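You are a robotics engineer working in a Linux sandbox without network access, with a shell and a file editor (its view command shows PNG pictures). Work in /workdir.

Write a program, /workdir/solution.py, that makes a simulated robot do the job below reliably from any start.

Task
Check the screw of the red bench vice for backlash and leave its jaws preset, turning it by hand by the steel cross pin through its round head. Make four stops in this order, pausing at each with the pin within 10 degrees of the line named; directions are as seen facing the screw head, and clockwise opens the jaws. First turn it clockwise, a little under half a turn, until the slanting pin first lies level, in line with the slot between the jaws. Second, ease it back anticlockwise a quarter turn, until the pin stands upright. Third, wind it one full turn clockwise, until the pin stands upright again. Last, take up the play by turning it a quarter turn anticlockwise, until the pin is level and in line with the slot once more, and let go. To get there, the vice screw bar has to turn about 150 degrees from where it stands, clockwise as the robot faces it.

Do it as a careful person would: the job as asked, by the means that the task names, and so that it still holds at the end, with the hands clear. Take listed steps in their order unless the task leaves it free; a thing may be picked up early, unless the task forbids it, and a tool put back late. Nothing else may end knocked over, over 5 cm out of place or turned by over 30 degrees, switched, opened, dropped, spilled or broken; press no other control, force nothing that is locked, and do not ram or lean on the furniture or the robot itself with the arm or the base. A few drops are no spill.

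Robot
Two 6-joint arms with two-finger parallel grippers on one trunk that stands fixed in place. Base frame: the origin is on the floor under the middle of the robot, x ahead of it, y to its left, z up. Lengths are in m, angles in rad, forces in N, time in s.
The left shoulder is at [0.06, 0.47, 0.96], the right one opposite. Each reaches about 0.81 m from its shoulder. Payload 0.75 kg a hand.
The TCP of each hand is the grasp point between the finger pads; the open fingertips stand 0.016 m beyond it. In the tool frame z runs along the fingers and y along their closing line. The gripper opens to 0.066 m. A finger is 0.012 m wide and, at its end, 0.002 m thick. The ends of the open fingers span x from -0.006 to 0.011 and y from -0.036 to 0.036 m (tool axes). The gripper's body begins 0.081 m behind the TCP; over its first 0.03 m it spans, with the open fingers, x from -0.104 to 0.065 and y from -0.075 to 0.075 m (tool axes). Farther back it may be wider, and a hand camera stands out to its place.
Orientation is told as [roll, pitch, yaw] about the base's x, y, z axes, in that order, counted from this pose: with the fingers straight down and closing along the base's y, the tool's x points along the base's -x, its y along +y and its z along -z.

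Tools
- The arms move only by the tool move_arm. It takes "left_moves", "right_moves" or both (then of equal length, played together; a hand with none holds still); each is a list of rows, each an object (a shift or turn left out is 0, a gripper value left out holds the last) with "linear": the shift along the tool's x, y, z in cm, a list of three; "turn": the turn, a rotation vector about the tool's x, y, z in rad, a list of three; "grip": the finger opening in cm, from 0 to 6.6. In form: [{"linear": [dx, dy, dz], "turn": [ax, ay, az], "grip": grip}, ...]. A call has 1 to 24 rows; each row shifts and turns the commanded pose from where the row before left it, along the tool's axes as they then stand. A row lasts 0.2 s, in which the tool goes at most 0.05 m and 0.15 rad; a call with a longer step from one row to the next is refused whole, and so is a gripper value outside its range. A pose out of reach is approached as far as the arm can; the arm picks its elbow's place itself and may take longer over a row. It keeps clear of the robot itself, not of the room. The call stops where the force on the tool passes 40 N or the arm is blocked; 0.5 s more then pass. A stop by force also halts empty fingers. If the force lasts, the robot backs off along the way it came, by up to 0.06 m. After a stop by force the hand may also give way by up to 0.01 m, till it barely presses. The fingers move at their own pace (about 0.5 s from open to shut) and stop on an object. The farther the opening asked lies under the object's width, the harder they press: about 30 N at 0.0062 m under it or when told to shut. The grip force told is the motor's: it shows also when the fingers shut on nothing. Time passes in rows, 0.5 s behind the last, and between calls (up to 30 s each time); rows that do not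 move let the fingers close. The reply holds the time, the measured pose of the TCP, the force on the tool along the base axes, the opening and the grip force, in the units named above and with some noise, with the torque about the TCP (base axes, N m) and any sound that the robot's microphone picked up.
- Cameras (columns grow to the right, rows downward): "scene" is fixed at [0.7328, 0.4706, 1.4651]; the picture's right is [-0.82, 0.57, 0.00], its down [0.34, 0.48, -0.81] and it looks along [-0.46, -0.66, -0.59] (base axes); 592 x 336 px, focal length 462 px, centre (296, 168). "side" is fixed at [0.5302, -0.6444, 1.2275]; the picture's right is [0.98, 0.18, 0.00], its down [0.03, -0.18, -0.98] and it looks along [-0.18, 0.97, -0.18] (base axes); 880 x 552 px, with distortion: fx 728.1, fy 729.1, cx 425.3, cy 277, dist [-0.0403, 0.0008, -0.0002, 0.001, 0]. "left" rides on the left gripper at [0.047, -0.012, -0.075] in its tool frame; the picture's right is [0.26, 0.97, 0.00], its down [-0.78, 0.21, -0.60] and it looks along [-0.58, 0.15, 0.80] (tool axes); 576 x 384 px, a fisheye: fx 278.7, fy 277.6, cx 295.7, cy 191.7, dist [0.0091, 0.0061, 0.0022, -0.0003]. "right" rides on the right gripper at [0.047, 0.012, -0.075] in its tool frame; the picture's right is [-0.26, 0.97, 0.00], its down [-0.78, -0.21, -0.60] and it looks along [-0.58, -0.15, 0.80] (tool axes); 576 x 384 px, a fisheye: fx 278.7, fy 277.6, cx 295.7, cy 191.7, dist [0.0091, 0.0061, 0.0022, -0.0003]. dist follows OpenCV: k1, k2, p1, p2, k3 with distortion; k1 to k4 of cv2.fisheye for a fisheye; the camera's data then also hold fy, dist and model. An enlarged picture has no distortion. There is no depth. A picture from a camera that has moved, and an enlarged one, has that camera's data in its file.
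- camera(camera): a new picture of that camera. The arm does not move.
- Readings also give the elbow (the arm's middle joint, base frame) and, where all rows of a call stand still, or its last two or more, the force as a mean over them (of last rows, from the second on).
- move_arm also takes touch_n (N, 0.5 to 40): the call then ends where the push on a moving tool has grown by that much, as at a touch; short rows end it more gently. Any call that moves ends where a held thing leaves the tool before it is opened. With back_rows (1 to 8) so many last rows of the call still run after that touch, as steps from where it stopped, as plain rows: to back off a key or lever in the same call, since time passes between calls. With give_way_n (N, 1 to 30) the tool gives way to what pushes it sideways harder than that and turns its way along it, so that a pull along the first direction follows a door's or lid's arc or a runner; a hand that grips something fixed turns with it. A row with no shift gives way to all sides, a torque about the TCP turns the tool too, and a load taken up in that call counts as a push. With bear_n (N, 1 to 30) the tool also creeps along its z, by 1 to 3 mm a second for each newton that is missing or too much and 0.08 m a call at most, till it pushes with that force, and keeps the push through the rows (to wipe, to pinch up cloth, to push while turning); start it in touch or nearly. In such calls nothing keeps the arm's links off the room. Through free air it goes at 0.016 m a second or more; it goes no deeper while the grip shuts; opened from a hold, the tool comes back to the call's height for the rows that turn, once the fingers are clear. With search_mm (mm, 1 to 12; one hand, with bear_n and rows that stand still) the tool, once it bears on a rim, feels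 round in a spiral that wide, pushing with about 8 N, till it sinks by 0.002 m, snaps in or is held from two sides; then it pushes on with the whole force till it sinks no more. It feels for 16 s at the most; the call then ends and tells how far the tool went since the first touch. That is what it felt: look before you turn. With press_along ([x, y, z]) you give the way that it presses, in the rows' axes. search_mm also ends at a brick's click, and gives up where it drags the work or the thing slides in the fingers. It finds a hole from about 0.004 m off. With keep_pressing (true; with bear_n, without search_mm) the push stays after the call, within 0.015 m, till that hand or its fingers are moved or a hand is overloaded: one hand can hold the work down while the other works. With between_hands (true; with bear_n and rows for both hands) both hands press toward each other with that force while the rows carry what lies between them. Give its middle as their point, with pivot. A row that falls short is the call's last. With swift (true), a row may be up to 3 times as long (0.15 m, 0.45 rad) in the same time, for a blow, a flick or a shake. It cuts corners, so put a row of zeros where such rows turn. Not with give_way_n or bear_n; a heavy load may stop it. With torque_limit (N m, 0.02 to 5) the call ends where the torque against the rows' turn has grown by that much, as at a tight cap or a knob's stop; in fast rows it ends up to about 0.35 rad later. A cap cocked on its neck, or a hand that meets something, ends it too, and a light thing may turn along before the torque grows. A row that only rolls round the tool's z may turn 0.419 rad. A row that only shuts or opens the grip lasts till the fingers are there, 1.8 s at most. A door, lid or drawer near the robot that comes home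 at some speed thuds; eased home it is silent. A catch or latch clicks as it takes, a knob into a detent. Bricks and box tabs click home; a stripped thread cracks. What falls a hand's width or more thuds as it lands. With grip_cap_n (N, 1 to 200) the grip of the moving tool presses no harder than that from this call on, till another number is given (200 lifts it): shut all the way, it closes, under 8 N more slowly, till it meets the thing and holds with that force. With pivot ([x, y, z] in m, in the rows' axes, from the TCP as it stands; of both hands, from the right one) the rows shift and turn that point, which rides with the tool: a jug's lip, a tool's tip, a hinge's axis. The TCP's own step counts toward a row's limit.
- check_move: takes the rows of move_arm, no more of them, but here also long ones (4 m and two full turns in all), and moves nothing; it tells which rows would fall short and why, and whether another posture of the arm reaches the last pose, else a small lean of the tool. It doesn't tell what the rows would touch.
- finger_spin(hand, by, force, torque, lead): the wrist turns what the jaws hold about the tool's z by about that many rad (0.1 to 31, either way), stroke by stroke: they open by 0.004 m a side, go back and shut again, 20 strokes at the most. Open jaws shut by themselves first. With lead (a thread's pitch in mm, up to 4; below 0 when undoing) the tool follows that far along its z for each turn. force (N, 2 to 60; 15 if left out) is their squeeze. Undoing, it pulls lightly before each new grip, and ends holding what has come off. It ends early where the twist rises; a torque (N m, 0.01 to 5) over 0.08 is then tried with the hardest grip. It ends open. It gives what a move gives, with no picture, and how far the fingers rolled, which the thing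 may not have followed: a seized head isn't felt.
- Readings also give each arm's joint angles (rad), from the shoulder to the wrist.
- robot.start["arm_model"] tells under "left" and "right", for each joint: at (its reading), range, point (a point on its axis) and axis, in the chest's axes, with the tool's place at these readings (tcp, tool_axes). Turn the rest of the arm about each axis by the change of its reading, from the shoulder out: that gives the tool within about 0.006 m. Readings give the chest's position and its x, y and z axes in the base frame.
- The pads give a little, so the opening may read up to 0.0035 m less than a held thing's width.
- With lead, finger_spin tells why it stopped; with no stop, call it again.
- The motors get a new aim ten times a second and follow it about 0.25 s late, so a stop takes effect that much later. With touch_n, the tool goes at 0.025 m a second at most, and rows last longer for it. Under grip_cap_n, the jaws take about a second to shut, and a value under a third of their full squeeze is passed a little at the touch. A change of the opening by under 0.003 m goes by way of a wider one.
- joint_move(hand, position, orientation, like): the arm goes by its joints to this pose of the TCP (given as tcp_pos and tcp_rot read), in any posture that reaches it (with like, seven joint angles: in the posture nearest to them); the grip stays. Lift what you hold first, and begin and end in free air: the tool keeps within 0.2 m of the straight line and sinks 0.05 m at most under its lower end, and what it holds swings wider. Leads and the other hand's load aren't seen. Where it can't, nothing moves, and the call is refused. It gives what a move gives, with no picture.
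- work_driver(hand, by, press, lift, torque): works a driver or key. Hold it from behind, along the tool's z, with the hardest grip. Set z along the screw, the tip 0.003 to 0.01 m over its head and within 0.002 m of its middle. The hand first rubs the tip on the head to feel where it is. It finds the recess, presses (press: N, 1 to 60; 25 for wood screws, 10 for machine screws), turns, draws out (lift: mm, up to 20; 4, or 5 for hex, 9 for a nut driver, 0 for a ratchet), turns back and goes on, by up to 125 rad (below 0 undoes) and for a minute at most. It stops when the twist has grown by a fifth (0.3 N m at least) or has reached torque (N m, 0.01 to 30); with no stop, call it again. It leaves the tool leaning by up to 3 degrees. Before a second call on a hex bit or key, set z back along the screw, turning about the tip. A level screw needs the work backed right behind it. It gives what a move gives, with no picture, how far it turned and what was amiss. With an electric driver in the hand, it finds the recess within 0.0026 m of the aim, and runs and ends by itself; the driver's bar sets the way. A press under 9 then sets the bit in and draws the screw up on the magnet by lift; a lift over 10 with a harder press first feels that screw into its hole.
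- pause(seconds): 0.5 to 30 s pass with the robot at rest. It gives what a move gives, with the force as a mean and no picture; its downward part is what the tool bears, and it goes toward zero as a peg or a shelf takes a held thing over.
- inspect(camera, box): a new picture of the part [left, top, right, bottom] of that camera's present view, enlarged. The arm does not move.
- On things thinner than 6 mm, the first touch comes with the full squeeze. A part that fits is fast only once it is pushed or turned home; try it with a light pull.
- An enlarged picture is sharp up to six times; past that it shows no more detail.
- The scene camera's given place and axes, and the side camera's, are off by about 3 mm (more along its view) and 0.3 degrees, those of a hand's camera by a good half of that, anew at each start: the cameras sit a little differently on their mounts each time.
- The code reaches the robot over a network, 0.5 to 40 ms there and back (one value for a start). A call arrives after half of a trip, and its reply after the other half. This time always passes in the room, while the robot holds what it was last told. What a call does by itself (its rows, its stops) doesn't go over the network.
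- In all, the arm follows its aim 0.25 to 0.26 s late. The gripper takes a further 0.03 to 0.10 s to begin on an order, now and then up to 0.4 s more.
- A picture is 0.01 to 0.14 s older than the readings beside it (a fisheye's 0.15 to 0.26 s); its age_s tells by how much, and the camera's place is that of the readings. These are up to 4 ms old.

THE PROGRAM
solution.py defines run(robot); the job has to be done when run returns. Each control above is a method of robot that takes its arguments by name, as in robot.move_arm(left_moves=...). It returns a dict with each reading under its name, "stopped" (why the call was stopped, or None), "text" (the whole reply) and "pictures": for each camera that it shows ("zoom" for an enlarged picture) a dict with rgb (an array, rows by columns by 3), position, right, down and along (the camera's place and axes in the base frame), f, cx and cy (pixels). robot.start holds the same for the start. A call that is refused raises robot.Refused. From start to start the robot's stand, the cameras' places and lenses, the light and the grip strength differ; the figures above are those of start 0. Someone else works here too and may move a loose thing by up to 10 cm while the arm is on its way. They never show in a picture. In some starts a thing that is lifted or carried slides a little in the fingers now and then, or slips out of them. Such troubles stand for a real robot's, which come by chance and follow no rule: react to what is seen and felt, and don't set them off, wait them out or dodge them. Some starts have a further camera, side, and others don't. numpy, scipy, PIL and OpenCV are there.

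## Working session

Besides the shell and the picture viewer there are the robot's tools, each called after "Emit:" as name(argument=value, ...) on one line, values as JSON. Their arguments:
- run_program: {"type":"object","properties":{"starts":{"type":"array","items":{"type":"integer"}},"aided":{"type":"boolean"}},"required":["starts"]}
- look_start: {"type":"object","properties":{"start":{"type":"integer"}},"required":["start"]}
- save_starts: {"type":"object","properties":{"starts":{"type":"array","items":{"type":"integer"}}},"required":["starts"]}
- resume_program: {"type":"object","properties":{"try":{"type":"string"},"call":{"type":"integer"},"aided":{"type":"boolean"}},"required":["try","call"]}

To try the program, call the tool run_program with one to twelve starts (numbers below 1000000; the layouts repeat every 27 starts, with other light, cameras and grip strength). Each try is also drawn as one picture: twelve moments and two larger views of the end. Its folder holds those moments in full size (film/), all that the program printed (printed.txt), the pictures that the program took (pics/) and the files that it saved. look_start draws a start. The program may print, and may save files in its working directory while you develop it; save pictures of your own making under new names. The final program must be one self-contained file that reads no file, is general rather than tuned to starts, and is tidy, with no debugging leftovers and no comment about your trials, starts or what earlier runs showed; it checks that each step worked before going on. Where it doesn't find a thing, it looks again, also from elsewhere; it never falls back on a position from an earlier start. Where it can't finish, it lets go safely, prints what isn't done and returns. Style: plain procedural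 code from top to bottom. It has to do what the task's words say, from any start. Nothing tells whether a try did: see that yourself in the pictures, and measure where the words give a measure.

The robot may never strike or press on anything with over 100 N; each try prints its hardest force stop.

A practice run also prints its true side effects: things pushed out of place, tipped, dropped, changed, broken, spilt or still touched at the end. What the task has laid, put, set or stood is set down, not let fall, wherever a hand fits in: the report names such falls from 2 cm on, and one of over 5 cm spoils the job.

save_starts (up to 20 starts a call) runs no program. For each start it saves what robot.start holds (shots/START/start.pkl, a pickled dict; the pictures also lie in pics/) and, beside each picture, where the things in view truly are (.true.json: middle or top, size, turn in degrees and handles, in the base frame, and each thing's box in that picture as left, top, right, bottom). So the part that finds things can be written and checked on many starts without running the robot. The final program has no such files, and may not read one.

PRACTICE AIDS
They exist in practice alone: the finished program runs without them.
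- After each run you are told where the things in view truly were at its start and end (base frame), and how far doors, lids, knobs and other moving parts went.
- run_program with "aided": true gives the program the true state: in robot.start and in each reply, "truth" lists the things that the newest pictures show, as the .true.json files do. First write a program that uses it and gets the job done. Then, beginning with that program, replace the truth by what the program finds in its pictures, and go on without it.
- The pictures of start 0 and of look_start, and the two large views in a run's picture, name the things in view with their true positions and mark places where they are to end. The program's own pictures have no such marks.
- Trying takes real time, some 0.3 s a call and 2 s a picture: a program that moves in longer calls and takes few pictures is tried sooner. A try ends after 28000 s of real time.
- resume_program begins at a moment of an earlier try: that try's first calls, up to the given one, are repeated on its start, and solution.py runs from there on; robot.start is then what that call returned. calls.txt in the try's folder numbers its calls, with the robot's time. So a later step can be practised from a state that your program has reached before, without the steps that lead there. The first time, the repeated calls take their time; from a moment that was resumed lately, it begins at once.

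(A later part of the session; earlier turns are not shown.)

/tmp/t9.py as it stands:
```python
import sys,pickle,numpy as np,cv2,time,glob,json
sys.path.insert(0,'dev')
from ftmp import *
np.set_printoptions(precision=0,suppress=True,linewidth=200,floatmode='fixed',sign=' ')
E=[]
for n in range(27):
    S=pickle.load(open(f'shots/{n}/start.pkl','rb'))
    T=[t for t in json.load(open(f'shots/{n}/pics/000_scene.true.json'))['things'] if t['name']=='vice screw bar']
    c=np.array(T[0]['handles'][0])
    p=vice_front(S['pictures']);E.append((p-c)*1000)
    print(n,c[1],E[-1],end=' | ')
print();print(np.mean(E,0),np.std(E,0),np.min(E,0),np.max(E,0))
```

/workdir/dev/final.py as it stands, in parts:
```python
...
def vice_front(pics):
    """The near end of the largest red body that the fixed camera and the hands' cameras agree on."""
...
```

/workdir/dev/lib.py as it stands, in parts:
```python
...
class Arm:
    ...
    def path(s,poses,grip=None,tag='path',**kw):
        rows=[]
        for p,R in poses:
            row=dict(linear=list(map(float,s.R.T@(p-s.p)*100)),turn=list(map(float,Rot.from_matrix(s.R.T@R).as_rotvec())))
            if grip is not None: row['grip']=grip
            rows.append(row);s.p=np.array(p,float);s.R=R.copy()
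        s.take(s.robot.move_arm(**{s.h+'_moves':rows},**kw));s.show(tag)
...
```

```bash
cd /workdir; python sm.py runs/010_*; for r in 12 9; do python tr.py runs/010_start$r | grep -B5 -A6 "stopped in"; echo; done
```

```text
010_start1       l [ 0.5 -0.9  1.0 -0.6] end 1799.4 jig 1.8 Ffree 34 Fcrank 23 sc 0.39 0.30 sag 15 push 4 tw 2.8 ax [-0.4  1.1  0.2] grips 3 stop 0 t 159
010_start10      l [-0.7 -0.6  0.3 -0.5] end 1799.5 jig 1.1 Ffree 35 Fcrank 26 sc 0.37 0.24 sag 15 push 5 tw 1.2 ax [-0.9  3.1  0.4] grips 3 stop 0 t 160
010_start12      r [ 2.7 -0.5  0.7  0.2] end 1800.2 jig 1.0 Ffree 35 Fcrank 30 sc 0.34 0.21 sag 25 push 5 tw 1.0 ax [-0.1 -1.0  0.8] grips 3 stop 1 t 163
010_start3       r [ 1.0  0.4 -0.3 -0.2] end 1799.7 jig 0.5 Ffree 37 Fcrank 19 sc 0.35 0.27 sag 25 push 4 tw -1.7 ax [-0.1  0.1  0.5] grips 2 stop 0 t 130
010_start4       l [-0.7  0.0 -0.4 -0.2] end 1799.8 jig 2.6 Ffree 35 Fcrank 15 sc 0.40 0.26 sag 19 push 8 tw 0.7 ax [ 0.9 -2.4 -1.9] grips 3 stop 0 t 160
010_start9       r [ 0.1 -0.7 -0.7 -0.3] end 1799.7 jig 0.6 Ffree 37 Fcrank 34 sc 0.37 0.27 sag 22 push 3 tw 3.0 ax [-0.2 -0.7 -0.1] grips 3 stop 1 t 164
      fit 0.40 dc [-0.9 -0.6 -0.7] ang 89.4 axes [-0.3 -0.9  0.8]
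69  93.7 take_hold                  off [-7.9 -0.5  0.0] roll 89.5 F 32 gap 65.5/0 1709.4 
70  94.4 take_hold                  off [-3.9 -1.0 -0.2] roll 89.2 F 32 gap 65.5/0 1709.4 
71  95.1 settle/take_hold           off [-0.1  0.2 -1.1] roll 89.4 F 29 gap 65.5/0 1709.4 
72  98.8 set_grip/take_hold         off [ 1.4 -6.5 -0.2] roll 88.9 F 3 gap 7.3/28 1708.4 
73 102.0 crank                      off [-0.5 -4.5  2.3] roll -178.7 F 21 gap 7.3/28 1802.6 stopped in row 14 (right hand): the force on the tool passed its limit at 40 N (the readin
74 103.9 set_grip/let_go/look_again off [ 1.0 -4.5  1.7] roll -178.2 F 13 gap 65.6/0 1802.5 
75 104.6 let_go/look_again          off [-1.0  0.3  8.8] roll -179.9 F 26 gap 65.6/0 1802.5 
76 105.4 let_go/look_again          off [-6.6  0.8 11.3] roll -179.7 F 35 gap 65.6/0 1802.5 
77 106.1 let_go/look_again          off [-9.1  1.2 -0.8] roll -178.0 F 35 gap 65.6/0 1802.5 
78 106.8 let_go/look_again          off [-11.8  -0.6  -0.3] roll -178.0 F 33 gap 65.6/0 1802.5 
79 107.5 let_go/look_again          off [-16.3   0.4   1.1] roll -178.2 F 34 gap 65.6/0 1802.5 

      fit 0.32 dc [ 0.0  0.0 -0.1] ang 172.5 axes [ 0.1 -0.5  0.6]
32  46.6 crank                      off [-0.1 -0.2  1.7] roll 179.1 F 6 gap 9.7/17 1619.6 
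33  47.7 hand_picture/measure/crank off [-0.0 -0.3  1.7] roll 179.6 F 4 gap 9.7/17 1620.0 
      fit 0.32 dc [ 0.1 -0.3 -0.3] ang 179.6 axes [ 0.1 -0.5  0.6]
35  51.4                            off [-0.0 -0.3  1.7] roll 179.7 F 4 gap 9.7/17 1620.1 
36  52.5 crank                      off [ 0.1 -0.5  1.1] roll 167.5 F 5 gap 9.8/18 1607.7 stopped in row 4 (right hand): the force on the tool passed its limit at 40 N (the reading
37  54.5 set_grip/let_go/look_again off [-0.2 -0.6  1.0] roll 167.8 F 4 gap 65.9/0 1608.0 
38  55.2 let_go/look_again          off [-2.2 -3.2 21.5] roll 166.7 F 37 gap 65.9/0 1608.0 
39  56.2 let_go/look_again          off [-6.0  0.2 -1.1] roll 168.0 F 36 gap 65.9/0 1608.0 
40  56.9 let_go/look_again          off [-8.0 -0.3 -0.4] roll 167.7 F 35 gap 65.9/0 1608.0 
41  57.7 let_go/look_again          off [-11.7  -0.1  -1.1] roll 167.9 F 36 gap 65.9/0 1608.0 
42  58.4 let_go/look_again          off [-16.2  -1.0  -0.3] roll 167.7 F 36 gap 65.9/0 1608.0 
```

Emit:
save_starts(starts=[200,201,202,203,204,205,206,207,208,209,210,211,212,213,214,215,216,217,218,219])

```text
shots/200: start.pkl, pics/000_scene.true.json, pics/000_right.true.json, pics/000_left.true.json, pics/000_side.true.json
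shots/201: start.pkl, pics/000_scene.true.json, pics/000_right.true.json, pics/000_left.true.json, pics/000_side.true.json
shots/202: start.pkl, pics/000_scene.true.json, pics/000_right.true.json, pics/000_left.true.json, pics/000_side.true.json
shots/203: start.pkl, pics/000_scene.true.json, pics/000_right.true.json, pics/000_left.true.json, pics/000_side.true.json
shots/204: start.pkl, pics/000_scene.true.json, pics/000_right.true.json, pics/000_left.true.json, pics/000_side.true.json
shots/205: start.pkl, pics/000_scene.true.json, pics/000_right.true.json, pics/000_left.true.json, pics/000_side.true.json
shots/206: start.pkl, pics/000_scene.true.json, pics/000_right.true.json, pics/000_left.true.json, pics/000_side.true.json
shots/207: start.pkl, pics/000_scene.true.json, pics/000_right.true.json, pics/000_left.true.json, pics/000_side.true.json
shots/208: start.pkl, pics/000_scene.true.json, pics/000_right.true.json, pics/000_left.true.json, pics/000_side.true.json
shots/209: start.pkl, pics/000_scene.true.json, pics/000_right.true.json, pics/000_left.true.json, pics/000_side.true.json
shots/210: start.pkl, pics/000_scene.true.json, pics/000_right.true.json, pics/000_left.true.json, pics/000_side.true.json
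shots/211: start.pkl, pics/000_scene.true.json, pics/000_right.true.json, pics/000_left.true.json, pics/000_side.true.json
shots/212: start.pkl, pics/000_scene.true.json, pics/000_right.true.json, pics/000_left.true.json, pics/000_side.true.json
shots/213: start.pkl, pics/000_scene.true.json, pics/000_right.true.json, pics/000_left.true.json, pics/000_side.true.json
shots/214: start.pkl, pics/000_scene.true.json, pics/000_right.true.json, pics/000_left.true.json, pics/000_side.true.json
shots/215: start.pkl, pics/000_scene.true.json, pics/000_right.true.json, pics/000_left.true.json, pics/000_side.true.json
shots/216: start.pkl, pics/000_scene.true.json, pics/000_right.true.json, pics/000_left.true.json, pics/000_side.true.json
shots/217: start.pkl, pics/000_scene.true.json, pics/000_right.true.json, pics/000_left.true.json, pics/000_side.true.json
shots/218: start.pkl, pics/000_scene.true.json, pics/000_right.true.json, pics/000_left.true.json, pics/000_side.true.json
shots/219: start.pkl, pics/000_scene.true.json, pics/000_right.true.json, pics/000_left.true.json, pics/000_side.true.json
```

Emit:
save_starts(starts=[220,221,222,223,224,225,226,227,228,229,230,231,232,233,234,235,236,237,238,239])

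```text
shots/220: start.pkl, pics/000_scene.true.json, pics/000_right.true.json, pics/000_left.true.json, pics/000_side.true.json
shots/221: start.pkl, pics/000_scene.true.json, pics/000_right.true.json, pics/000_left.true.json, pics/000_side.true.json
shots/222: start.pkl, pics/000_scene.true.json, pics/000_right.true.json, pics/000_left.true.json, pics/000_side.true.json
shots/223: start.pkl, pics/000_scene.true.json, pics/000_right.true.json, pics/000_left.true.json, pics/000_side.true.json
shots/224: start.pkl, pics/000_scene.true.json, pics/000_right.true.json, pics/000_left.true.json, pics/000_side.true.json
shots/225: start.pkl, pics/000_scene.true.json, pics/000_right.true.json, pics/000_left.true.json, pics/000_side.true.json
shots/226: start.pkl, pics/000_scene.true.json, pics/000_right.true.json, pics/000_left.true.json, pics/000_side.true.json
shots/227: start.pkl, pics/000_scene.true.json, pics/000_right.true.json, pics/000_left.true.json, pics/000_side.true.json
shots/228: start.pkl, pics/000_scene.true.json, pics/000_right.true.json, pics/000_left.true.json, pics/000_side.true.json
shots/229: start.pkl, pics/000_scene.true.json, pics/000_right.true.json, pics/000_left.true.json, pics/000_side.true.json
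shots/230: start.pkl, pics/000_scene.true.json, pics/000_right.true.json, pics/000_left.true.json, pics/000_side.true.json
shots/231: start.pkl, pics/000_scene.true.json, pics/000_right.true.json, pics/000_left.true.json, pics/000_side.true.json
shots/232: start.pkl, pics/000_scene.true.json, pics/000_right.true.json, pics/000_left.true.json, pics/000_side.true.json
shots/233: start.pkl, pics/000_scene.true.json, pics/000_right.true.json, pics/000_left.true.json, pics/000_side.true.json
shots/234: start.pkl, pics/000_scene.true.json, pics/000_right.true.json, pics/000_left.true.json, pics/000_side.true.json
shots/235: start.pkl, pics/000_scene.true.json, pics/000_right.true.json, pics/000_left.true.json, pics/000_side.true.json
shots/236: start.pkl, pics/000_scene.true.json, pics/000_right.true.json, pics/000_left.true.json, pics/000_side.true.json
shots/237: start.pkl, pics/000_scene.true.json, pics/000_right.true.json, pics/000_left.true.json, pics/000_side.true.json
shots/238: start.pkl, pics/000_scene.true.json, pics/000_right.true.json, pics/000_left.true.json, pics/000_side.true.json
shots/239: start.pkl, pics/000_scene.true.json, pics/000_right.true.json, pics/000_left.true.json, pics/000_side.true.json
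```

```bash
cd /workdir && wc -l dev/final.py && cat dev/final.py
```

```text
545 dev/final.py
"""Checks the screw of the red bench vice for backlash and leaves its jaws preset.

One hand pinches an arm of the cross pin and leans outward, so that its wrist lies on the
screw's axis and cranks the screw by rolling. The hand's camera guides every hold and
measures the pin at every stop.

Pin angles count from level and grow clockwise as the robot faces the screw head.
A pose is a place and a matrix whose columns are the tool's axes.
"""
import cv2
import numpy as np
from scipy import ndimage
from scipy.spatial.transform import Rotation

# The stops, as turns from where the pin first lies level.
STOPS = [("first stop (level)", 0.0),
         ("second stop (upright)", -0.5 * np.pi),
         ("third stop (upright)", 1.5 * np.pi),
         ("last stop (level)", np.pi)]
PAUSE = 2.0
HELD_TOLERANCE = np.radians(2.5)
FREE_TOLERANCE = np.radians(5)
LAST_STRETCH = np.radians(8)

# The screw bar, measured from the middle of the pin.
PIN_RADIUS = 0.005
KNOB_PROFILE = np.array([[0.0735, 0.005], [0.0755, 0.0062], [0.0803, 0.0045], [0.0843, 0.0]])
HEAD_RADIUS = 0.015
FACE_RADIUS = 0.0141
FACE_AHEAD = 0.011
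THREAD_LEAD = 0.006

# The least fit of its outline that counts as seen, with open and with shut fingers.
FREE_SCORE = 0.22
HELD_SCORE = 0.15

# The hold.
HOLD_RADIUS = 0.047
HOLD_SHORT = 0.0065
WRIST_TO_TCP = 0.204
GRIP_FORCE = 15
FULL_GAP = 0.066
OPEN_GAPS = (0.06, 0.07)
HELD_GAPS = (0.005, 0.013)
HOLD_RANGE = {"left": np.radians([-120, 198]), "right": np.radians([-18, 300])}
STAND_OFF = 0.05
FAR_OFF = 0.15

FINGERS_DOWN = np.diag([-1.0, 1.0, -1.0])


# ---------------------------------------------------------------- geometry

def unit(vectors):
    return vectors / (np.linalg.norm(vectors, axis=-1, keepdims=True) + 1e-12)


def dot(first, second):
    return (first * second).sum(-1, keepdims=True)


def grid(*spans):
    return np.stack(np.meshgrid(*spans, indexing="ij"), -1)


def turned(vector):
    return Rotation.from_rotvec(vector).as_matrix()


def rolled(axes, angle):
    return axes @ turned(np.multiply.outer(angle, [1, 0, 0]))


def wrapped(angle, near, period):
    """The angle, shifted by whole periods to lie closest to near."""
    return near + (angle - near + period / 2) % period - period / 2


def small_turns(turn):
    return np.linspace(0, turn, int(abs(turn) / 0.14) + 2)[1:]


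def camera_axes(pic):
    return np.array([pic["right"], pic["down"], pic["along"]], float)


def fisheye_stretch(pic, angle):
    return 1 + sum(k * angle ** (2 * i + 2) for i, k in enumerate(pic["dist"]))


def project(pic, points):
    local = (points - pic["position"]) @ camera_axes(pic).T
    if pic.get("model") == "fisheye":
        side = np.hypot(local[..., 0], local[..., 1]) + 1e-12
        angle = np.arctan2(side, local[..., 2])
        scale = angle * fisheye_stretch(pic, angle) / side
    else:
        scale = 1 / np.maximum(local[..., 2], 1e-3)
    focal = np.array([pic["f"], pic.get("fy", pic["f"])])
    return local[..., :2] * scale[..., None] * focal + [pic["cx"], pic["cy"]]


def fisheye_rays(pic, pixels):
    flat = (pixels - [pic["cx"], pic["cy"]]) / [pic["f"], pic["fy"]]
    bent = np.linalg.norm(flat, axis=-1, keepdims=True) + 1e-12
    angle = bent
    for _ in range(6):
        angle = bent / fisheye_stretch(pic, angle)
    return np.concatenate([flat / bent * np.sin(angle), np.cos(angle)], -1) @ camera_axes(pic)


# ---------------------------------------------------------------- pictures

def sample(image, pixels):
    rows = pixels.reshape(-1, pixels.shape[-2], 2).astype(np.float32)
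    parts = [cv2.remap(image, rows[i:i + 30000], None, cv2.INTER_LINEAR) for i in range(0, len(rows), 30000)]
    return np.concatenate(parts).reshape(pixels.shape[:-1] + image.shape[2:])


def redness(pic, blur):
    r, g, b = np.moveaxis(cv2.GaussianBlur(pic["rgb"], (0, 0), 1).astype(float), -1, 0)
    red = (r > 1.9 * g) & (r > 1.7 * b) & (r > 45)
    return cv2.GaussianBlur(red.astype(np.float32), (0, 0), blur)


def vice_front(pics):
    """The near end of the largest red body that the fixed camera and the hands' cameras agree on."""
    places = grid(np.arange(0.4, 1.0, 0.015), np.arange(-0.5, 0.5, 0.015), np.arange(0.6, 1.3, 0.015))
    votes = 0.01 + sample(redness(pics["scene"], 2), project(pics["scene"], places))
    for hand in ("left", "right"):
        votes *= 0.1 + sample(redness(pics[hand], 10), project(pics[hand], places))
    votes = ndimage.gaussian_filter(votes, 2)
    if votes.max() < 0.01:
        return None
    bodies, _ = ndimage.label(votes > 0.15 * votes.max())
    body = places[bodies == bodies.flat[votes.argmax()]]
    return np.array([body[:, 0].min(), *body[:, 1:].mean(0)])


def hidden_part(pic, pose):
    """What a hand's picture does not show of the room: its rim and the open fingers."""
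    rows, cols = np.indices(pic["rgb"].shape[:2])
    mask = (np.hypot(rows - pic["cy"], cols - pic["cx"]) > 1.04 * pic["f"]).astype(np.uint8)
    mask[:3] = mask[-3:] = mask[:, :3] = mask[:, -3:] = 1
    sections = [(0.018, (-0.008, 0.010), 0.005), (-0.035, (-0.026, 0.026), 0.03), (-0.075, (-0.03, 0.026), 0.04)]
    mix = np.linspace(0, 1, 5)[:, None, None, None]
    for side in (-1, 1):
        corners = np.array([(x, side * (FULL_GAP / 2 + y), z)
                            for z, xs, thickness in sections for x in xs for y in (-0.002, thickness)])
        points = (mix * corners[:, None] + (1 - mix) * corners).reshape(-1, 3)
        cv2.fillConvexPoly(mask, cv2.convexHull(project(pic, pose[0] + points @ pose[1].T).astype(np.int32)), 1)
    return mask > 0


def edge_tensor(pic):
    """Per pixel and colour channel: the gradient at twice its angle, and its squared length."""
    lab = cv2.GaussianBlur(cv2.cvtColor(pic["rgb"].astype(np.float32) / 255, cv2.COLOR_RGB2Lab), (0, 0), 0.8)
    gx, gy = cv2.Scharr(lab, -1, 1, 0) / 32, cv2.Scharr(lab, -1, 0, 1) / 32
    return gx * gx - gy * gy, 2 * gx * gy, gx * gx + gy * gy


def edge_field(pic):
    """Edge directions, with faint edges counting nearly as much as strong ones."""
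    cosine, sine, power = edge_tensor(pic)
    peak = cv2.dilate(power, np.ones((5, 5))) + 1
    field = np.dstack([(cosine / peak).mean(2), (sine / peak).mean(2)])
    field[pic["hidden"]] = 0
    return field


def room_axes(pic):
    """Ahead, left and up as the straight edges of vice, bench and room show them."""
    cosine, sine, power = (cv2.GaussianBlur(part.sum(2), (0, 0), 1.5) for part in edge_tensor(pic))
    straight = np.hypot(cosine, sine)
    rows, cols = np.nonzero((straight > 0.93 * power) & (straight > 1) & ~pic["hidden"])
    pixels = np.column_stack([cols, rows]).astype(float)
    normal = np.arctan2(sine[rows, cols], cosine[rows, cols]) / 2
    rays = fisheye_rays(pic, pixels)
    planes = unit(np.cross(rays, fisheye_rays(pic, pixels + np.column_stack([-np.sin(normal), np.cos(normal)]))))
    strength = straight[rows, cols] / (straight[rows, cols] + 6)
    axes = np.eye(3)
    for width in np.repeat(np.radians([6, 4, 2.5, 1.5]), 6):
        lever = np.sqrt(np.maximum(1 - (rays @ axes) ** 2, 0.05))
        misses = planes @ axes / lever
        nearest = np.arange(len(rays)), np.abs(misses).argmin(1)
        slope = np.cross(axes.T[nearest[1]], planes) / lever[nearest][:, None]
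        weighted = slope.T * strength * np.exp(-0.5 * (misses[nearest] / width) ** 2)
        axes = turned(1.3 * np.linalg.solve(weighted @ slope + 5 * np.eye(3), -weighted @ misses[nearest])) @ axes
    return axes


def face_outline(eye, centre, axis, along):
    """Points and outward normals on the rim of the head's round face."""
    ring = np.radians(np.arange(0, 360, 15))[:, None]
    spoke = np.cos(ring) * along + np.sin(ring) * np.cross(axis, along)
    rim = centre - FACE_AHEAD * axis + FACE_RADIUS * spoke
    return [(rim, np.cross(np.cross(axis, spoke), rim - eye))]


def bar_outline(eye, centre, axis, along):
    """Points and outward normals on the outline of head, pin and knobs."""
    parts = face_outline(eye, centre, axis, along)
    flank = unit(np.cross(axis, centre - eye))
    across = unit(np.cross(along, centre - eye))
    head_steps = np.linspace(-0.006, 0.006, 3)[:, None]
    pin_steps = np.linspace(0.022, 0.068, 8)[:, None]
    arc = np.radians(np.arange(-100, 101, 20))[:, None]
    for side in (flank, -flank):
        parts.append((centre + head_steps * axis + HEAD_RADIUS * side, side))
    for end in (along, -along):
        for side in (across, -across):
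            parts.append((centre + pin_steps * end + PIN_RADIUS * side, side))
        sight = unit(centre + KNOB_PROFILE[1, 0] * end - eye)
        normal = np.cos(arc) * unit(end - dot(end, sight) * sight) + np.sin(arc) * across
        radial = unit(normal - dot(normal, end) * end)
        extent = dot(normal, end) * KNOB_PROFILE[:, 0] + dot(normal, radial) * KNOB_PROFILE[:, 1]
        share = np.exp((extent - extent.max(-1, keepdims=True)) / 0.0003)
        outermost = share @ KNOB_PROFILE / share.sum(-1, keepdims=True)
        parts.append((centre + outermost[..., :1] * end + outermost[..., 1:] * radial, normal))
    return parts


def outline_scores(pic, field, outline, centres, frames):
    """How well the outline lies on the picture's edges, for each centre and frame of the bar."""
    eye = pic["position"]
    parts = outline(eye, centres[..., None, :], frames[..., None, :, 0], frames[..., None, :, 1])
    points = np.concatenate([place for place, _ in parts], -2)
    tangents = np.concatenate([unit(np.cross(place - eye, normal)) for place, normal in parts], -2)
    pixels = project(pic, points)
    x, y = np.moveaxis(unit(project(pic, points + 0.0005 * tangents) - pixels), -1, 0)
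    found = sample(field, pixels)
    return (found[..., 0] * (y * y - x * x) - found[..., 1] * 2 * x * y).mean(-1)


def sight_axes(pic, place):
    """The line of sight to a place and two lines across it, each as long as the distance."""
    sight = place - pic["position"]
    side = unit(np.cross(pic["down"], sight))
    return np.array([sight, side * np.linalg.norm(sight), np.cross(sight, side)])


def refine_bar(pic, field, centre, frame):
    """Narrows a cloud of trial poses down on the one whose outline fits best."""
    random = np.random.default_rng(0)
    basis = sight_axes(pic, centre)
    mean, spread = np.zeros(6), np.diag(np.square([0.05, 0.012, 0.012, 0.04, 0.04, 0.04]))
    for blur in [2] * 5 + [1] * 5 + [0.1] * 8:
        trials = random.multivariate_normal(mean, spread, 400)
        scores = outline_scores(pic, cv2.GaussianBlur(field, (0, 0), blur), bar_outline,
                                centre + trials[:, :3] @ basis, frame @ turned(trials[:, 3:]))
        best = trials[np.argsort(2 * (trials[:, 4:] ** 2).sum(1) - scores)[:40]]
        spread = 0.3 * spread + 0.7 * (best - mean).T @ (best - mean) / len(best)
        mean = best.mean(0)
    centre, frame = centre + mean[:3] @ basis, frame @ turned(mean[3:])
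    return outline_scores(pic, field, bar_outline, centre, frame), centre, frame[:, 1]


def find_bar(pic, axes, guess, reach, angles):
    """Score, centre and pin direction of the best fit within reach of the guess."""
    field = edge_field(pic)
    soft = cv2.GaussianBlur(field, (0, 0), 2)
    basis = sight_axes(pic, guess)
    share = reach / np.linalg.norm(basis[0])
    across = np.linspace(-share, share, int(share / 0.005) + 1)
    rays = grid([1], across, across).reshape(-1, 3) @ basis
    places = pic["position"] + np.exp(np.linspace(-share, share, int(share / 0.03) + 2))[:, None, None] * rays
    faces = np.array([outline_scores(pic, soft, face_outline, layer, axes) for layer in places])
    likely = np.argsort(-faces.max(0))[:300]
    centres = places[faces.argmax(0)[likely], likely]
    scores = np.array([outline_scores(pic, soft, bar_outline, centres, rolled(axes, angle)) for angle in angles])
    fits = []
    for _ in range(3):
        turn, place = np.unravel_index(scores.argmax(), scores.shape)
        fits.append(refine_bar(pic, field, centres[place], rolled(axes, angles[turn])))
        scores[:, np.linalg.norm(centres - centres[place], axis=1) < 0.15 * reach] = -1
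    return max(fits, key=lambda fit: fit[0])


# ---------------------------------------------------------------- the hand

def reading(job, name):
    return job["reply"][f"{job['hand']}_{name}"]


def hand_pose(job):
    """The hand's pose, with the error of the wrist's roll reading taken out."""
    tool = Rotation.from_euler("xyz", reading(job, "tcp_rot")).as_matrix() @ FINGERS_DOWN
    return np.array(reading(job, "tcp_pos")), tool @ job["twist"]


def hand_angle(job):
    """The angle of the pin that would lie square between the fingers, within the wrist's range."""
    _, left, up = hand_pose(job)[1][:, 0] @ job["axes"]
    return wrapped(np.arctan2(up, left), HOLD_RANGE[job["hand"]].mean(), 2 * np.pi)


def facing_pose(job, centre, angle, back, radius=HOLD_RADIUS):
    """The wrist on the screw's axis and the fingers that far before the pin's arm at that angle."""
    axis, along, _ = rolled(job["axes"], angle).T
    lean = np.arcsin(radius / WRIST_TO_TCP)
    x, z = np.cos(lean) * along - np.sin(lean) * axis, np.cos(lean) * axis + np.sin(lean) * along
    return centre + radius * along - back * axis - HOLD_SHORT * z, np.column_stack([x, np.cross(z, x), z])


def pin_pose(job, back):
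    return facing_pose(job, job["centre"], wrapped(job["angle"], hand_angle(job), np.pi), back)


def distance_back(job):
    return (job["centre"] - hand_pose(job)[0]) @ job["axes"][:, 0] - HOLD_SHORT


def follow(robot, job, poses, start=None):
    """Moves through the poses; tells whether nothing stopped the hand."""
    place, tool = start or hand_pose(job)
    rows = []
    for next_place, next_tool in poses:
        shift, turn = next_place - place, Rotation.from_matrix(next_tool @ tool.T).as_rotvec()
        count = int(max(np.linalg.norm(shift) / 0.02, np.linalg.norm(turn) / 0.145)) + 1
        for i in range(count):
            row_axes = turned(turn * i / count) @ tool @ job["twist"].T
            rows.append({"linear": (100 * shift @ row_axes / count).tolist(),
                         "turn": (turn @ row_axes / count).tolist()})
        place, tool = next_place, next_tool
    for first in range(0, len(rows), 24):
        job["reply"] = robot.move_arm(**{job["hand"] + "_moves": rows[first:first + 24]})
        if job["reply"]["stopped"]:
            return False
    return True


def settle(robot, job, pose, tolerance):
    """Repeats the missing part of a move, as the soft joints fall short; tells whether the hand is there."""
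    for _ in range(10):
        if not follow(robot, job, [pose]):
            return False
        place, tool = hand_pose(job)
        miss = max(np.linalg.norm(place - pose[0]), 0.08 * Rotation.from_matrix(tool.T @ pose[1]).magnitude())
        if miss < tolerance:
            break
    return miss < 2 * tolerance


def swing(robot, job, centre, angle, back, radius=HOLD_RADIUS):
    """Brings the free hand that far before the screw and rolls it round the axis to that angle."""
    now = hand_angle(job)
    way = [facing_pose(job, centre, now + turn, back, radius) for turn in small_turns(angle - now)]
    return follow(robot, job, way) and settle(robot, job, way[-1], 0.005)


def set_grip(robot, job, gap, expected):
    """Opens or shuts the fingers; tells whether their gap ends in the expected range."""
    for _ in range(3):
        job["reply"] = robot.move_arm(**{job["hand"] + "_moves": [{"grip": 100 * gap}]}, grip_cap_n=GRIP_FORCE)
        if not job["reply"]["stopped"] and expected[0] < reading(job, "finger_gap") < expected[1]:
            return True
    return False


def hand_picture(robot, job):
    """A picture from the resting hand, with the camera's place corrected like the hand's pose."""
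    job["reply"] = robot.pause(seconds=0.5)
    pic = dict(robot.camera(camera=job["hand"])["pictures"][job["hand"]])
    place, tool = hand_pose(job)
    correction = tool @ job["twist"] @ tool.T
    pic["position"] = place + correction @ (pic["position"] - place)
    pic["right"], pic["down"], pic["along"] = camera_axes(pic) @ correction.T
    pic["hidden"] = hidden_part(pic, (place, tool))
    return pic


# ---------------------------------------------------------------- the job

def measure(robot, job, reach, span):
    """Looks for the pin within reach (m) and span (degrees) of where it should be; tells whether it was seen."""
    pic = hand_picture(robot, job)
    if not job["holding"]:
        job["levels"].append(Rotation.from_matrix(room_axes(pic)).as_rotvec())
        job["axes"] = turned(np.median(job["levels"], axis=0))
    angles = job["angle"] + np.radians(np.arange(-span, span + 1, 3))
    score, centre, along = find_bar(pic, job["axes"], job["centre"], reach, angles)
    if score < (HELD_SCORE if job["holding"] else FREE_SCORE):
        return False
    _, left, up = along @ job["axes"]
    job["angle"] = wrapped(np.arctan2(up, left), job["angle"], np.pi)
    if not job["holding"]:
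        job["centre"] = centre
    return True


def find_vice(robot, job):
    """Finds the vice from afar, with new pictures from other places while it is not seen."""
    job["centre"] = vice_front(job["reply"]["pictures"])
    for shift in ([0, 0, -4], [-4, 0, 0]):
        if job["centre"] is None:
            robot.move_arm(left_moves=[{"linear": shift}], right_moves=[{"linear": shift}])
            job["reply"] = robot.pause(seconds=0.5)
            job["centre"] = vice_front({name: robot.camera(camera=name)["pictures"][name]
                                        for name in ("scene", "left", "right")})
    return job["centre"] is not None


def face_vice(robot, job):
    """Moves the farther hand aside, turns the nearer one to the vice and finds the error of its roll reading."""
    near, far, aside = ("left", "right", -0.12) if job["centre"][1] > 0 else ("right", "left", 0.12)
    job["hand"] = far
    place, tool = hand_pose(job)
    if not follow(robot, job, [(place + [0, aside, 0.03], tool)]):
        return False
    job["hand"] = near
    if not (follow(robot, job, [facing_pose(job, job["centre"] + [0, 0, 0.03], -np.pi / 2, FAR_OFF, 0)])
            and swing(robot, job, job["centre"], np.pi / 2, FAR_OFF, 0)):
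        return False
    error = Rotation.from_matrix(room_axes(hand_picture(robot, job))).as_rotvec()
    job["twist"] = turned([0, 0, -error @ hand_pose(job)[1][:, 2]])
    return True


def find_pin(robot, job):
    """Looks for the pin from well before the vice, and from other places while it is not seen."""
    for shift in ([0, 0, 0], [0, 0, -0.04], [0, 0.05, 0], [0, -0.05, 0], [0, 0, 0.04], [-0.03, 0, 0]):
        swing(robot, job, job["centre"] + shift, np.pi / 2, FAR_OFF, 0)
        if measure(robot, job, 0.11, 90):
            return True
    return False


def take_hold(robot, job, hold):
    """Lines the open fingers up with the pin's arm at that angle, looks twice on the way in and pinches it."""
    job["holding"] = (
        swing(robot, job, job["centre"], hold, STAND_OFF)
        and measure(robot, job, 0.03, 90)
        and abs(wrapped(job["angle"], hold, np.pi) - hold) < 0.2
        and all(follow(robot, job, [pin_pose(job, back)]) for back in (0.04, 0.032, 0.025, 0.019))
        and settle(robot, job, pin_pose(job, 0.013), 0.003)
        and measure(robot, job, 0.012, 12)
        and all(follow(robot, job, [pin_pose(job, back)]) for back in (0.008, 0.004))
        and settle(robot, job, pin_pose(job, 0), 0.0025)
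        and set_grip(robot, job, 0, HELD_GAPS))
    return job["holding"]


def let_go(robot, job):
    """Opens the fingers and draws them off the pin in short steps, which keep the arm from sagging onto it."""
    opened = set_grip(robot, job, FULL_GAP, OPEN_GAPS)
    job["holding"] = False
    angle = hand_angle(job)
    for back in (0.003, 0.006, 0.009, 0.012, 0.016, 0.022, 0.03, 0.04):
        if back > distance_back(job):
            follow(robot, job, [facing_pose(job, job["centre"], angle, back)])
    settle(robot, job, facing_pose(job, job["centre"], angle, STAND_OFF), 0.005)
    return opened and distance_back(job) > STAND_OFF - 0.01


def crank(robot, job, stroke):
    """Turns the held pin, following the thread; tells whether it is still held and seen."""
    advance = -job["axes"][:, 0] * THREAD_LEAD / (2 * np.pi)
    before = hand_angle(job)
    way = [facing_pose(job, job["centre"] + advance * turn, before + turn, 0) for turn in small_turns(stroke)]
    moved = follow(robot, job, way, start=facing_pose(job, job["centre"], before, 0))
    done = hand_angle(job) - before
    job["centre"] = job["centre"] + advance * done
    job["angle"] += done
    return moved and HELD_GAPS[0] < reading(job, "finger_gap") < HELD_GAPS[1] and measure(robot, job, 0.01, 15)


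def plan_stroke(job, goal):
    """The wrist angle to hold the pin at and the stroke from there; a long turn ends with a short, measured one."""
    rest = goal - job["angle"]
    if abs(rest) > 2 * LAST_STRETCH:
        rest -= np.sign(rest) * LAST_STRETCH
    low, high = HOLD_RANGE[job["hand"]]
    holds = wrapped(job["angle"], hand_angle(job), np.pi) + np.pi * np.array([0, -1, 1])
    holds = holds[(holds > low - 0.1) & (holds < high + 0.1)]
    strokes = np.clip(holds + np.clip(rest, -np.pi, np.pi), low, high) - holds
    best = np.argmax(np.round(strokes * np.sign(rest), 3))
    return holds[best], strokes[best]


def look_again(robot, job):
    """Lets go and finds the pin anew, from nearby or else from afar."""
    return let_go(robot, job) and (measure(robot, job, 0.03, 90) or find_pin(robot, job))


def turn_to(robot, job, goal):
    """Turns the pin till it is seen at the goal, changing the hold where the wrist runs out of room."""
    for _ in range(16):
        if abs(goal - job["angle"]) < HELD_TOLERANCE:
            return True
        hold, stroke = plan_stroke(job, goal)
        if not job["holding"]:
            worked = take_hold(robot, job, hold)
        elif abs(hold - hand_angle(job)) > np.pi / 2:
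            worked = let_go(robot, job)
        else:
            worked = crank(robot, job, stroke)
        if not worked and not look_again(robot, job):
            return False
    return False


def make_stops(robot, job):
    """Does the job up to letting go, striking each finished step off the list."""
    if not (find_vice(robot, job) and face_vice(robot, job) and find_pin(robot, job)):
        return
    level = np.pi * np.ceil(job["angle"] / np.pi)
    for name, turn in STOPS:
        goal = level + turn
        if not turn_to(robot, job, goal):
            return
        job["reply"] = robot.pause(seconds=PAUSE)
        job["to do"].remove(name)
        print(f"{name}: {np.degrees(job['angle'] - goal):+.1f} degrees off the line")
    for _ in range(3):
        if not look_again(robot, job):
            return
        if abs(goal - job["angle"]) < FREE_TOLERANCE:
            job["to do"].clear()
            print(f"let go: {np.degrees(job['angle'] - goal):+.1f} degrees off the line")
            return
        if not turn_to(robot, job, goal):
            return


def withdraw(robot, job):
    """Leaves the hand open and well clear of the vice."""
    if distance_back(job) < STAND_OFF - 0.01:
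        let_go(robot, job)
    place, tool = hand_pose(job)
    short = FAR_OFF - distance_back(job)
    if short > 0:
        settle(robot, job, (place - short * job["axes"][:, 0], tool), 0.01)


def run(robot):
    job = {"reply": robot.start, "hand": None, "twist": np.eye(3), "axes": np.eye(3), "levels": [],
           "centre": None, "angle": np.pi / 2, "holding": False,
           "to do": [name for name, _ in STOPS] + ["leaving the pin level"]}
    try:
        make_stops(robot, job)
    except robot.Refused as refusal:
        print("A call was refused:", refusal)
    if job["hand"]:
        withdraw(robot, job)
    print("Not done: " + ", ".join(job["to do"]) if job["to do"] else "Done.")
```

```bash
cd /workdir && ls; ls dev; cat t9.py; cat dev/spy.py; cat dev/far.py; cat sm.py
```

```text
dev
geo.py
kin.py
mont.py
my
pics
runs
sheet.py
shots
sm.py
solution.py
start0
summ.py
t1.py
t10.py
t2.py
t3.py
t4.py
t5.py
t6.py
t7.py
t8.py
t9.py
tr.py
z1.py
e1.py
e2.py
e3.py
far.py
final.py
ftmp.py
lib.py
spy.py
v2.py
vis.py
import sys,pickle,numpy as np,cv2,time,glob,json
sys.path.insert(0,'dev')
from final import *
np.set_printoptions(precision=0,suppress=True,linewidth=200,floatmode='fixed',sign=' ')
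E=[]
for n in range(27):
    S=pickle.load(open(f'shots/{n}/start.pkl','rb'))
    T=[t for t in json.load(open(f'shots/{n}/pics/000_scene.true.json'))['things'] if t['name']=='vice screw bar']
    c=np.array(T[0]['handles'][0])
    p=vice_front(S['pictures']);E.append((p-c)*1000)
    print(n,c[1],E[-1],end=' | ')
print();print(np.mean(E,0),np.std(E,0),np.min(E,0),np.max(E,0))


import pickle, sys
_run=run; _LOG=[]; _J={}
class Spy:
    def __init__(s,robot): s.r=robot; s.start=robot.start; s.Refused=robot.Refused
    def __getattr__(s,name):
        def call(**kw):
            r=getattr(s.r,name)(**kw)
            t=[x for x in r.get('truth',[]) if x['name']=='vice screw bar']
            f=sys._getframe(1);st=[];job=None
            while f and f.f_code.co_name!='run':
                st.append(f.f_code.co_name);job=f.f_locals.get('job',job);f=f.f_back
            _LOG.append(dict(name=name,kw=kw,stack=st,truth=t[0] if t else None,r={k:v for k,v in r.items() if k not in('truth',) and (k!='pictures' or name=='camera')},job={k:v for k,v in (job or {}).items() if k not in('reply','levels','to do')}))
            return r
        return call
_find=find_bar
def find_bar(pic,axes,guess,reach,angles):
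    out=_find(pic,axes,guess,reach,angles)
    _LOG.append(dict(name='fit',out=out,guess=guess,axes=axes,pic={k:v for k,v in pic.items() if k!='rgb' and k!='hidden'}))
    return out
def run(robot):
    try: _run(Spy(robot))
    finally: pickle.dump(_LOG,open('log.pkl','wb'))

_front=vice_front
def vice_front(pics):
    p=_front(pics)
    p[1]=-0.004 if p[1]>0.0 else 0.004
    return p
import sys,pickle,numpy as np
sys.path.insert(0,'dev')
from final import *
np.set_printoptions(precision=1,suppress=True,linewidth=220,floatmode='fixed',sign=' ')
for run in sys.argv[1:]:
    L=pickle.load(open(run+'/log.pkl','rb'))
    C=[x for x in L if x['name'] not in('fit','camera')];h=C[-1]['job']['hand']
    F=lambda x:np.linalg.norm(x['r'][h+'_wrist_force'])
    stops=[x['truth']['now'] for x in C if x['name']=='pause' and x['kw']['seconds']>1 and x['truth']]
    fits=[(x['out'][0],L[i-1]['job']['holding']) for i,x in enumerate(L) if x['name']=='fit']
    lat=0;jig=0;prev=None;off=0
    for x in C:
        j=dict(x['job']);j['reply']=x['r']
        if 'let_go' in x['stack'] and distance_back(j)<0.016:
            a=hand_angle(j);lat=max(lat,np.linalg.norm(((hand_pose(j)[0]-facing_pose(j,j['centre'],a,0)[0])@j['axes'])[1:]))
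        if 'crank' in x['stack']:
            a=hand_angle(j);off=max(off,np.linalg.norm(((hand_pose(j)[0]-facing_pose(j,j['centre'],a,0)[0])@j['axes'])[1:]))
        if x['truth']:
            if prev is not None and 'crank' not in x['stack']: jig=max(jig,abs(x['truth']['now']-prev))
            prev=x['truth']['now']
    print(run[5:].ljust(16),h[0],np.array(stops)-[1620,1530,1890,1800] if len(stops)==4 else stops,'end',prev,'jig %.1f'%jig,'Ffree %.0f Fcrank %.0f'%(max(F(x) for x in C if 'crank' not in x['stack']),max([F(x) for x in C if 'crank' in x['stack']]+[0])),
      'sc %.2f %.2f'%(min(s for s,hh in fits if not hh),min([s for s,hh in fits if hh]+[9])),'sag %.0f push %.0f'%(lat*1000,off*1000),'tw %.1f'%np.degrees(Rotation.from_matrix(j['twist']).as_rotvec()[2]),'ax',np.degrees(Rotation.from_matrix(j['axes']).as_rotvec()),'grips',sum(x['name']=='move_arm' and x['stack'][:2]==['set_grip','take_hold'] for x in C),'stop',sum(bool(x['r']['stopped']) for x in C),'t %.0f'%C[-1]['r']['clock'])
```

```bash
cd /workdir && cp dev/final.py solution.py && cat > t11.py <<'EOF'
import sys,pickle,numpy as np,cv2,time,glob,json
sys.path.insert(0,'dev')
from final import *
np.set_printoptions(precision=0,suppress=True,linewidth=200,floatmode='fixed',sign=' ')
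E=[]
for n in list(range(27))+list(range(200,240)):
    S=pickle.load(open(f'shots/{n}/start.pkl','rb'))
    T=[t for t in json.load(open(f'shots/{n}/pics/000_scene.true.json'))['things'] if t['name']=='vice screw bar']
    if not T:
        for cam in ('left','right'):
            T=T or [t for t in json.load(open(f'shots/{n}/pics/000_{cam}.true.json'))['things'] if t['name']=='vice screw bar']
    c=np.array(T[0]['handles'][0])
    p=vice_front(S['pictures'])
    if p is None: print(n,'NONE');continue
    E.append((p-c)*1000)
    print(n,c,np.round(c[1],3),E[-1],'L' if p[1]>0 else 'R', 'WRONG' if (p[1]>0)!=(c[1]>0) else '', np.round(np.array(S['pictures']['scene']['position'])*100), list(S['pictures']))
print();print(np.mean(E,0),np.std(E,0),np.min(E,0),np.max(E,0))
EOF
python3 t11.py
```

```text
0 [ 1.  0.  1.] 0.03 [  4. -17.   3.] L  [  73.   47.  147.] ['scene', 'right', 'left', 'side']
1 [ 1. -0.  1.] -0.02 [-11.  -1.  41.] R  [ 82. -19. 160.] ['scene', 'right', 'left', 'side']
2 [ 1. -0.  1.] -0.07 [ 19. -18. -22.] R  [  69.   41.  150.] ['scene', 'right', 'left', 'side']
3 [ 1.  0.  1.] 0.03 [  4.  22.  27.] L  [ 73. -28. 159.] ['scene', 'right', 'left', 'side']
4 [ 1. -0.  1.] -0.02 [-11. -21.  24.] R  [  76.   25.  162.] ['scene', 'right', 'left', 'side']
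5 [ 1. -0.  1.] -0.07 [-11.  34.   7.] R  [ 77. -29. 161.] ['scene', 'right', 'left', 'side']
6 [ 1.  0.  1.] 0.03 [ 19. -11. -18.] L  [  66.   48.  153.] ['scene', 'right', 'left', 'side']
7 [ 1. -0.  1.] -0.02 [ 4. -2. 18.] R  [ 68. -45. 153.] ['scene', 'right', 'left', 'side']
8 [ 1. -0.  1.] -0.07 [  4.   8. -25.] R  [ 59. -53. 153.] ['scene', 'right', 'left', 'side']
9 [ 1.  0.  1.] 0.03 [-11. -11.  29.] L  [  85.   30.  152.] ['scene', 'right', 'left', 'side']
10 [ 1. -0.  1.] -0.02 [-11. -28.  28.] R  [  82.   17.  160.] ['scene', 'right', 'left', 'side']
11 [ 1. -0.  1.] -0.07 [  4. -14.  -4.] R  [  74.   33.  157.] ['scene', 'right', 'left', 'side']
12 [ 1.  0.  1.] 0.03 [-11.   7.  35.] L  [  85.    8.  161.] ['scene', 'right', 'left', 'side']
13 [ 1. -0.  1.] -0.02 [-11.  24.  26.] L WRONG [ 72. -26. 164.] ['scene', 'right', 'left', 'side']
14 [ 1. -0.  1.] -0.07 [  4. -10.   0.] R  [  76.   38.  152.] ['scene', 'right', 'left', 'side']
15 [ 1.  0.  1.] 0.03 [-11. -16.  44.] L  [  87.   18.  156.] ['scene', 'right', 'left', 'side']
16 [ 1. -0.  1.] -0.02 [-11.  17.  29.] R  [ 80. -28. 157.] ['scene', 'right', 'left', 'side']
17 [ 1. -0.  1.] -0.07 [ 4.  2.  1.] R  [  65.   47.  145.] ['scene', 'right', 'left', 'side']
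18 [ 1.  0.  1.] 0.03 [ 19.  13.   4.] L  [ 66. -42. 151.] ['scene', 'right', 'left', 'side']
19 [ 1. -0.  1.] -0.02 [19. -5.  4.] R  [  70.   49.  145.] ['scene', 'right', 'left', 'side']
20 [ 1. -0.  1.] -0.07 [-11.  15. -15.] R  [ 63. -38. 163.] ['scene', 'right', 'left', 'side']
21 [ 1. -0.  1.] -0.02 [ 4. -6. 13.] R  [  71.   38.  157.] ['scene', 'right', 'left', 'side']
22 [ 1. -0.  1.] -0.07 [-11.  -7.  36.] R  [  82.   13.  160.] ['scene', 'right', 'left', 'side']
23 [ 1. -0.  1.] -0.02 [-11.   6.  27.] R  [ 83. -37. 148.] ['scene', 'right', 'left', 'side']
24 [ 1. -0.  1.] -0.07 [-11.   5.  20.] R  [ 83. -30. 156.] ['scene', 'right', 'left', 'side']
25 [ 1. -0.  1.] -0.07 [-11.  18.  33.] R  [ 82. -23. 161.] ['scene', 'right', 'left', 'side']
26 [ 1. -0.  1.] -0.07 [ 19.  -4. -40.] R  [  64.   51.  148.] ['scene', 'right', 'left', 'side']
200 [ 1. -0.  1.] -0.07 [ 49.   8. -17.] R  [ 99. -38. 188.] ['scene', 'right', 'left', 'side']
201 [ 1.  0.  1.] 0.03 [-11.  14.  29.] L  [ 87. -23. 153.] ['scene', 'right', 'left', 'side']
202 [ 1. -0.  1.] -0.02 [-11.  -2.  30.] R  [  84.   27.  154.] ['scene', 'right', 'left', 'side']
203 [ 1. -0.  1.] -0.07 [  4. -11. -18.] R  [  64.   46.  145.] ['scene', 'right', 'left', 'side']
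204 [ 1.  0.  1.] 0.03 [ 19.  16.   5.] L  [ 70. -40. 152.] ['scene', 'right', 'left', 'side']
205 [ 1. -0.  1.] -0.02 [ 4.  8. -9.] R  [ 63. -49. 150.] ['scene', 'right', 'left', 'side']
206 [ 1. -0.  1.] -0.07 [ 4. -5. 16.] R  [  75.   35.  152.] ['scene', 'right', 'left', 'side']
207 [ 1.  0.  1.] 0.03 [  4.   8.  38.] L  [ 79. -31. 154.] ['scene', 'right', 'left', 'side']
208 [ 1. -0.  1.] -0.02 [ 49.  20.  15.] L WRONG [ 79. -46. 142.] ['scene', 'right', 'left', 'side']
209 [ 1. -0.  1.] -0.07 [  4. -18.  -9.] R  [  74.   40.  147.] ['scene', 'right', 'left', 'side']
210 [ 1. -0.  1.] -0.02 [-11.  12.  27.] R  [ 85. -26. 156.] ['scene', 'right', 'left', 'side']
211 [ 1. -0.  1.] -0.07 [ 4. -2. 10.] R  [  77.   35.  152.] ['scene', 'right', 'left', 'side']
212 [ 1. -0.  1.] -0.02 [-11. -25.  10.] R  [  77.   33.  155.] ['scene', 'right', 'left', 'side']
213 [ 1. -0.  1.] -0.07 [ 19.   9. -35.] R  [ 60. -60. 145.] ['scene', 'right', 'left', 'side']
214 [ 1. -0.  1.] -0.07 [-11.  -1.  25.] R  [  83.   15.  159.] ['scene', 'right', 'left', 'side']
215 [ 1. -0.  1.] -0.07 [  4.  22. -17.] R  [ 70. -50. 152.] ['scene', 'right', 'left', 'side']
216 [ 1.  0.  1.] 0.03 [ 19.  17.  10.] L  [ 76. -36. 152.] ['scene', 'right', 'left', 'side']
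217 [ 1. -0.  1.] -0.02 [  4. -21.  -9.] R  [  69.   32.  163.] ['scene', 'right', 'left', 'side']
218 [ 1. -0.  1.] -0.07 [  4. -20.   2.] R  [  78.   29.  154.] ['scene', 'right', 'left', 'side']
219 [ 1.  0.  1.] 0.03 [  4. -16.  25.] L  [  78.   38.  154.] ['scene', 'right', 'left', 'side']
220 [ 1. -0.  1.] -0.02 [ 19. -16. -10.] R  [  66.   46.  150.] ['scene', 'right', 'left', 'side']
221 [ 1. -0.  1.] -0.07 [  4.  10.   3.] R  [  77.   39.  148.] ['scene', 'right', 'left', 'side']
222 [ 1.  0.  1.] 0.03 [  4.  14.  10.] L  [ 71. -30. 160.] ['scene', 'right', 'left', 'side']
223 [ 1. -0.  1.] -0.02 [ 4. -4. 18.] R  [ 74. -51. 143.] ['scene', 'right', 'left', 'side']
224 [ 1. -0.  1.] -0.07 [ 4. -5.  7.] R  [  74.   29.  158.] ['scene', 'right', 'left', 'side']
225 [ 1.  0.  1.] 0.03 [-11. -15.  28.] L  [  82.   35.  152.] ['scene', 'right', 'left', 'side']
226 [ 1. -0.  1.] -0.02 [-11. -34.  22.] R  [  87.   21.  155.] ['scene', 'right', 'left', 'side']
227 [ 1. -0.  1.] -0.07 [  4. -12.  -7.] R  [  73.   39.  152.] ['scene', 'right', 'left', 'side']
228 [ 1.  0.  1.] 0.03 [-11. -11.  31.] L  [ 83.  -1. 163.] ['scene', 'right', 'left', 'side']
229 [ 1. -0.  1.] -0.02 [-11.  -8.  10.] R  [  69.   30.  162.] ['scene', 'right', 'left', 'side']
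230 [ 1. -0.  1.] -0.07 [  4. -14.  -1.] R  [  78.   36.  148.] ['scene', 'right', 'left', 'side']
231 [ 1.  0.  1.] 0.03 [  4. -18.  -6.] L  [  60.   50.  151.] ['scene', 'right', 'left', 'side']
232 [ 1. -0.  1.] -0.02 [-11.  22.  25.] L WRONG [ 78. -31. 157.] ['scene', 'right', 'left', 'side']
233 [ 1. -0.  1.] -0.07 [  4.  14.  10.] R  [ 69. -44. 157.] ['scene', 'right', 'left', 'side']
234 [ 1.  0.  1.] 0.03 [19. -4. 14.] L  [  72.   50.  147.] ['scene', 'right', 'left', 'side']
235 [ 1. -0.  1.] -0.02 [-11.   9.  51.] R  [  88.    6.  158.] ['scene', 'right', 'left', 'side']
236 [ 1. -0.  1.] -0.07 [-11.  11.  35.] R  [  87.   10.  158.] ['scene', 'right', 'left', 'side']
237 [ 1. -0.  1.] -0.02 [-11.  -0.  45.] R  [  81.   19.  160.] ['scene', 'right', 'left', 'side']
238 [ 1. -0.  1.] -0.07 [-11.  21. -63.] R  [ 17. -46. 156.] ['scene', 'right', 'left', 'side']
239 [ 1. -0.  1.] -0.02 [ 4. -6. 14.] R  [ 85. -39. 147.] ['scene', 'right', 'left', 'side']

[ 1. -1. 10.] [ 13.  15.  22.] [-11. -34. -63.] [ 49.  34.  51.]
```

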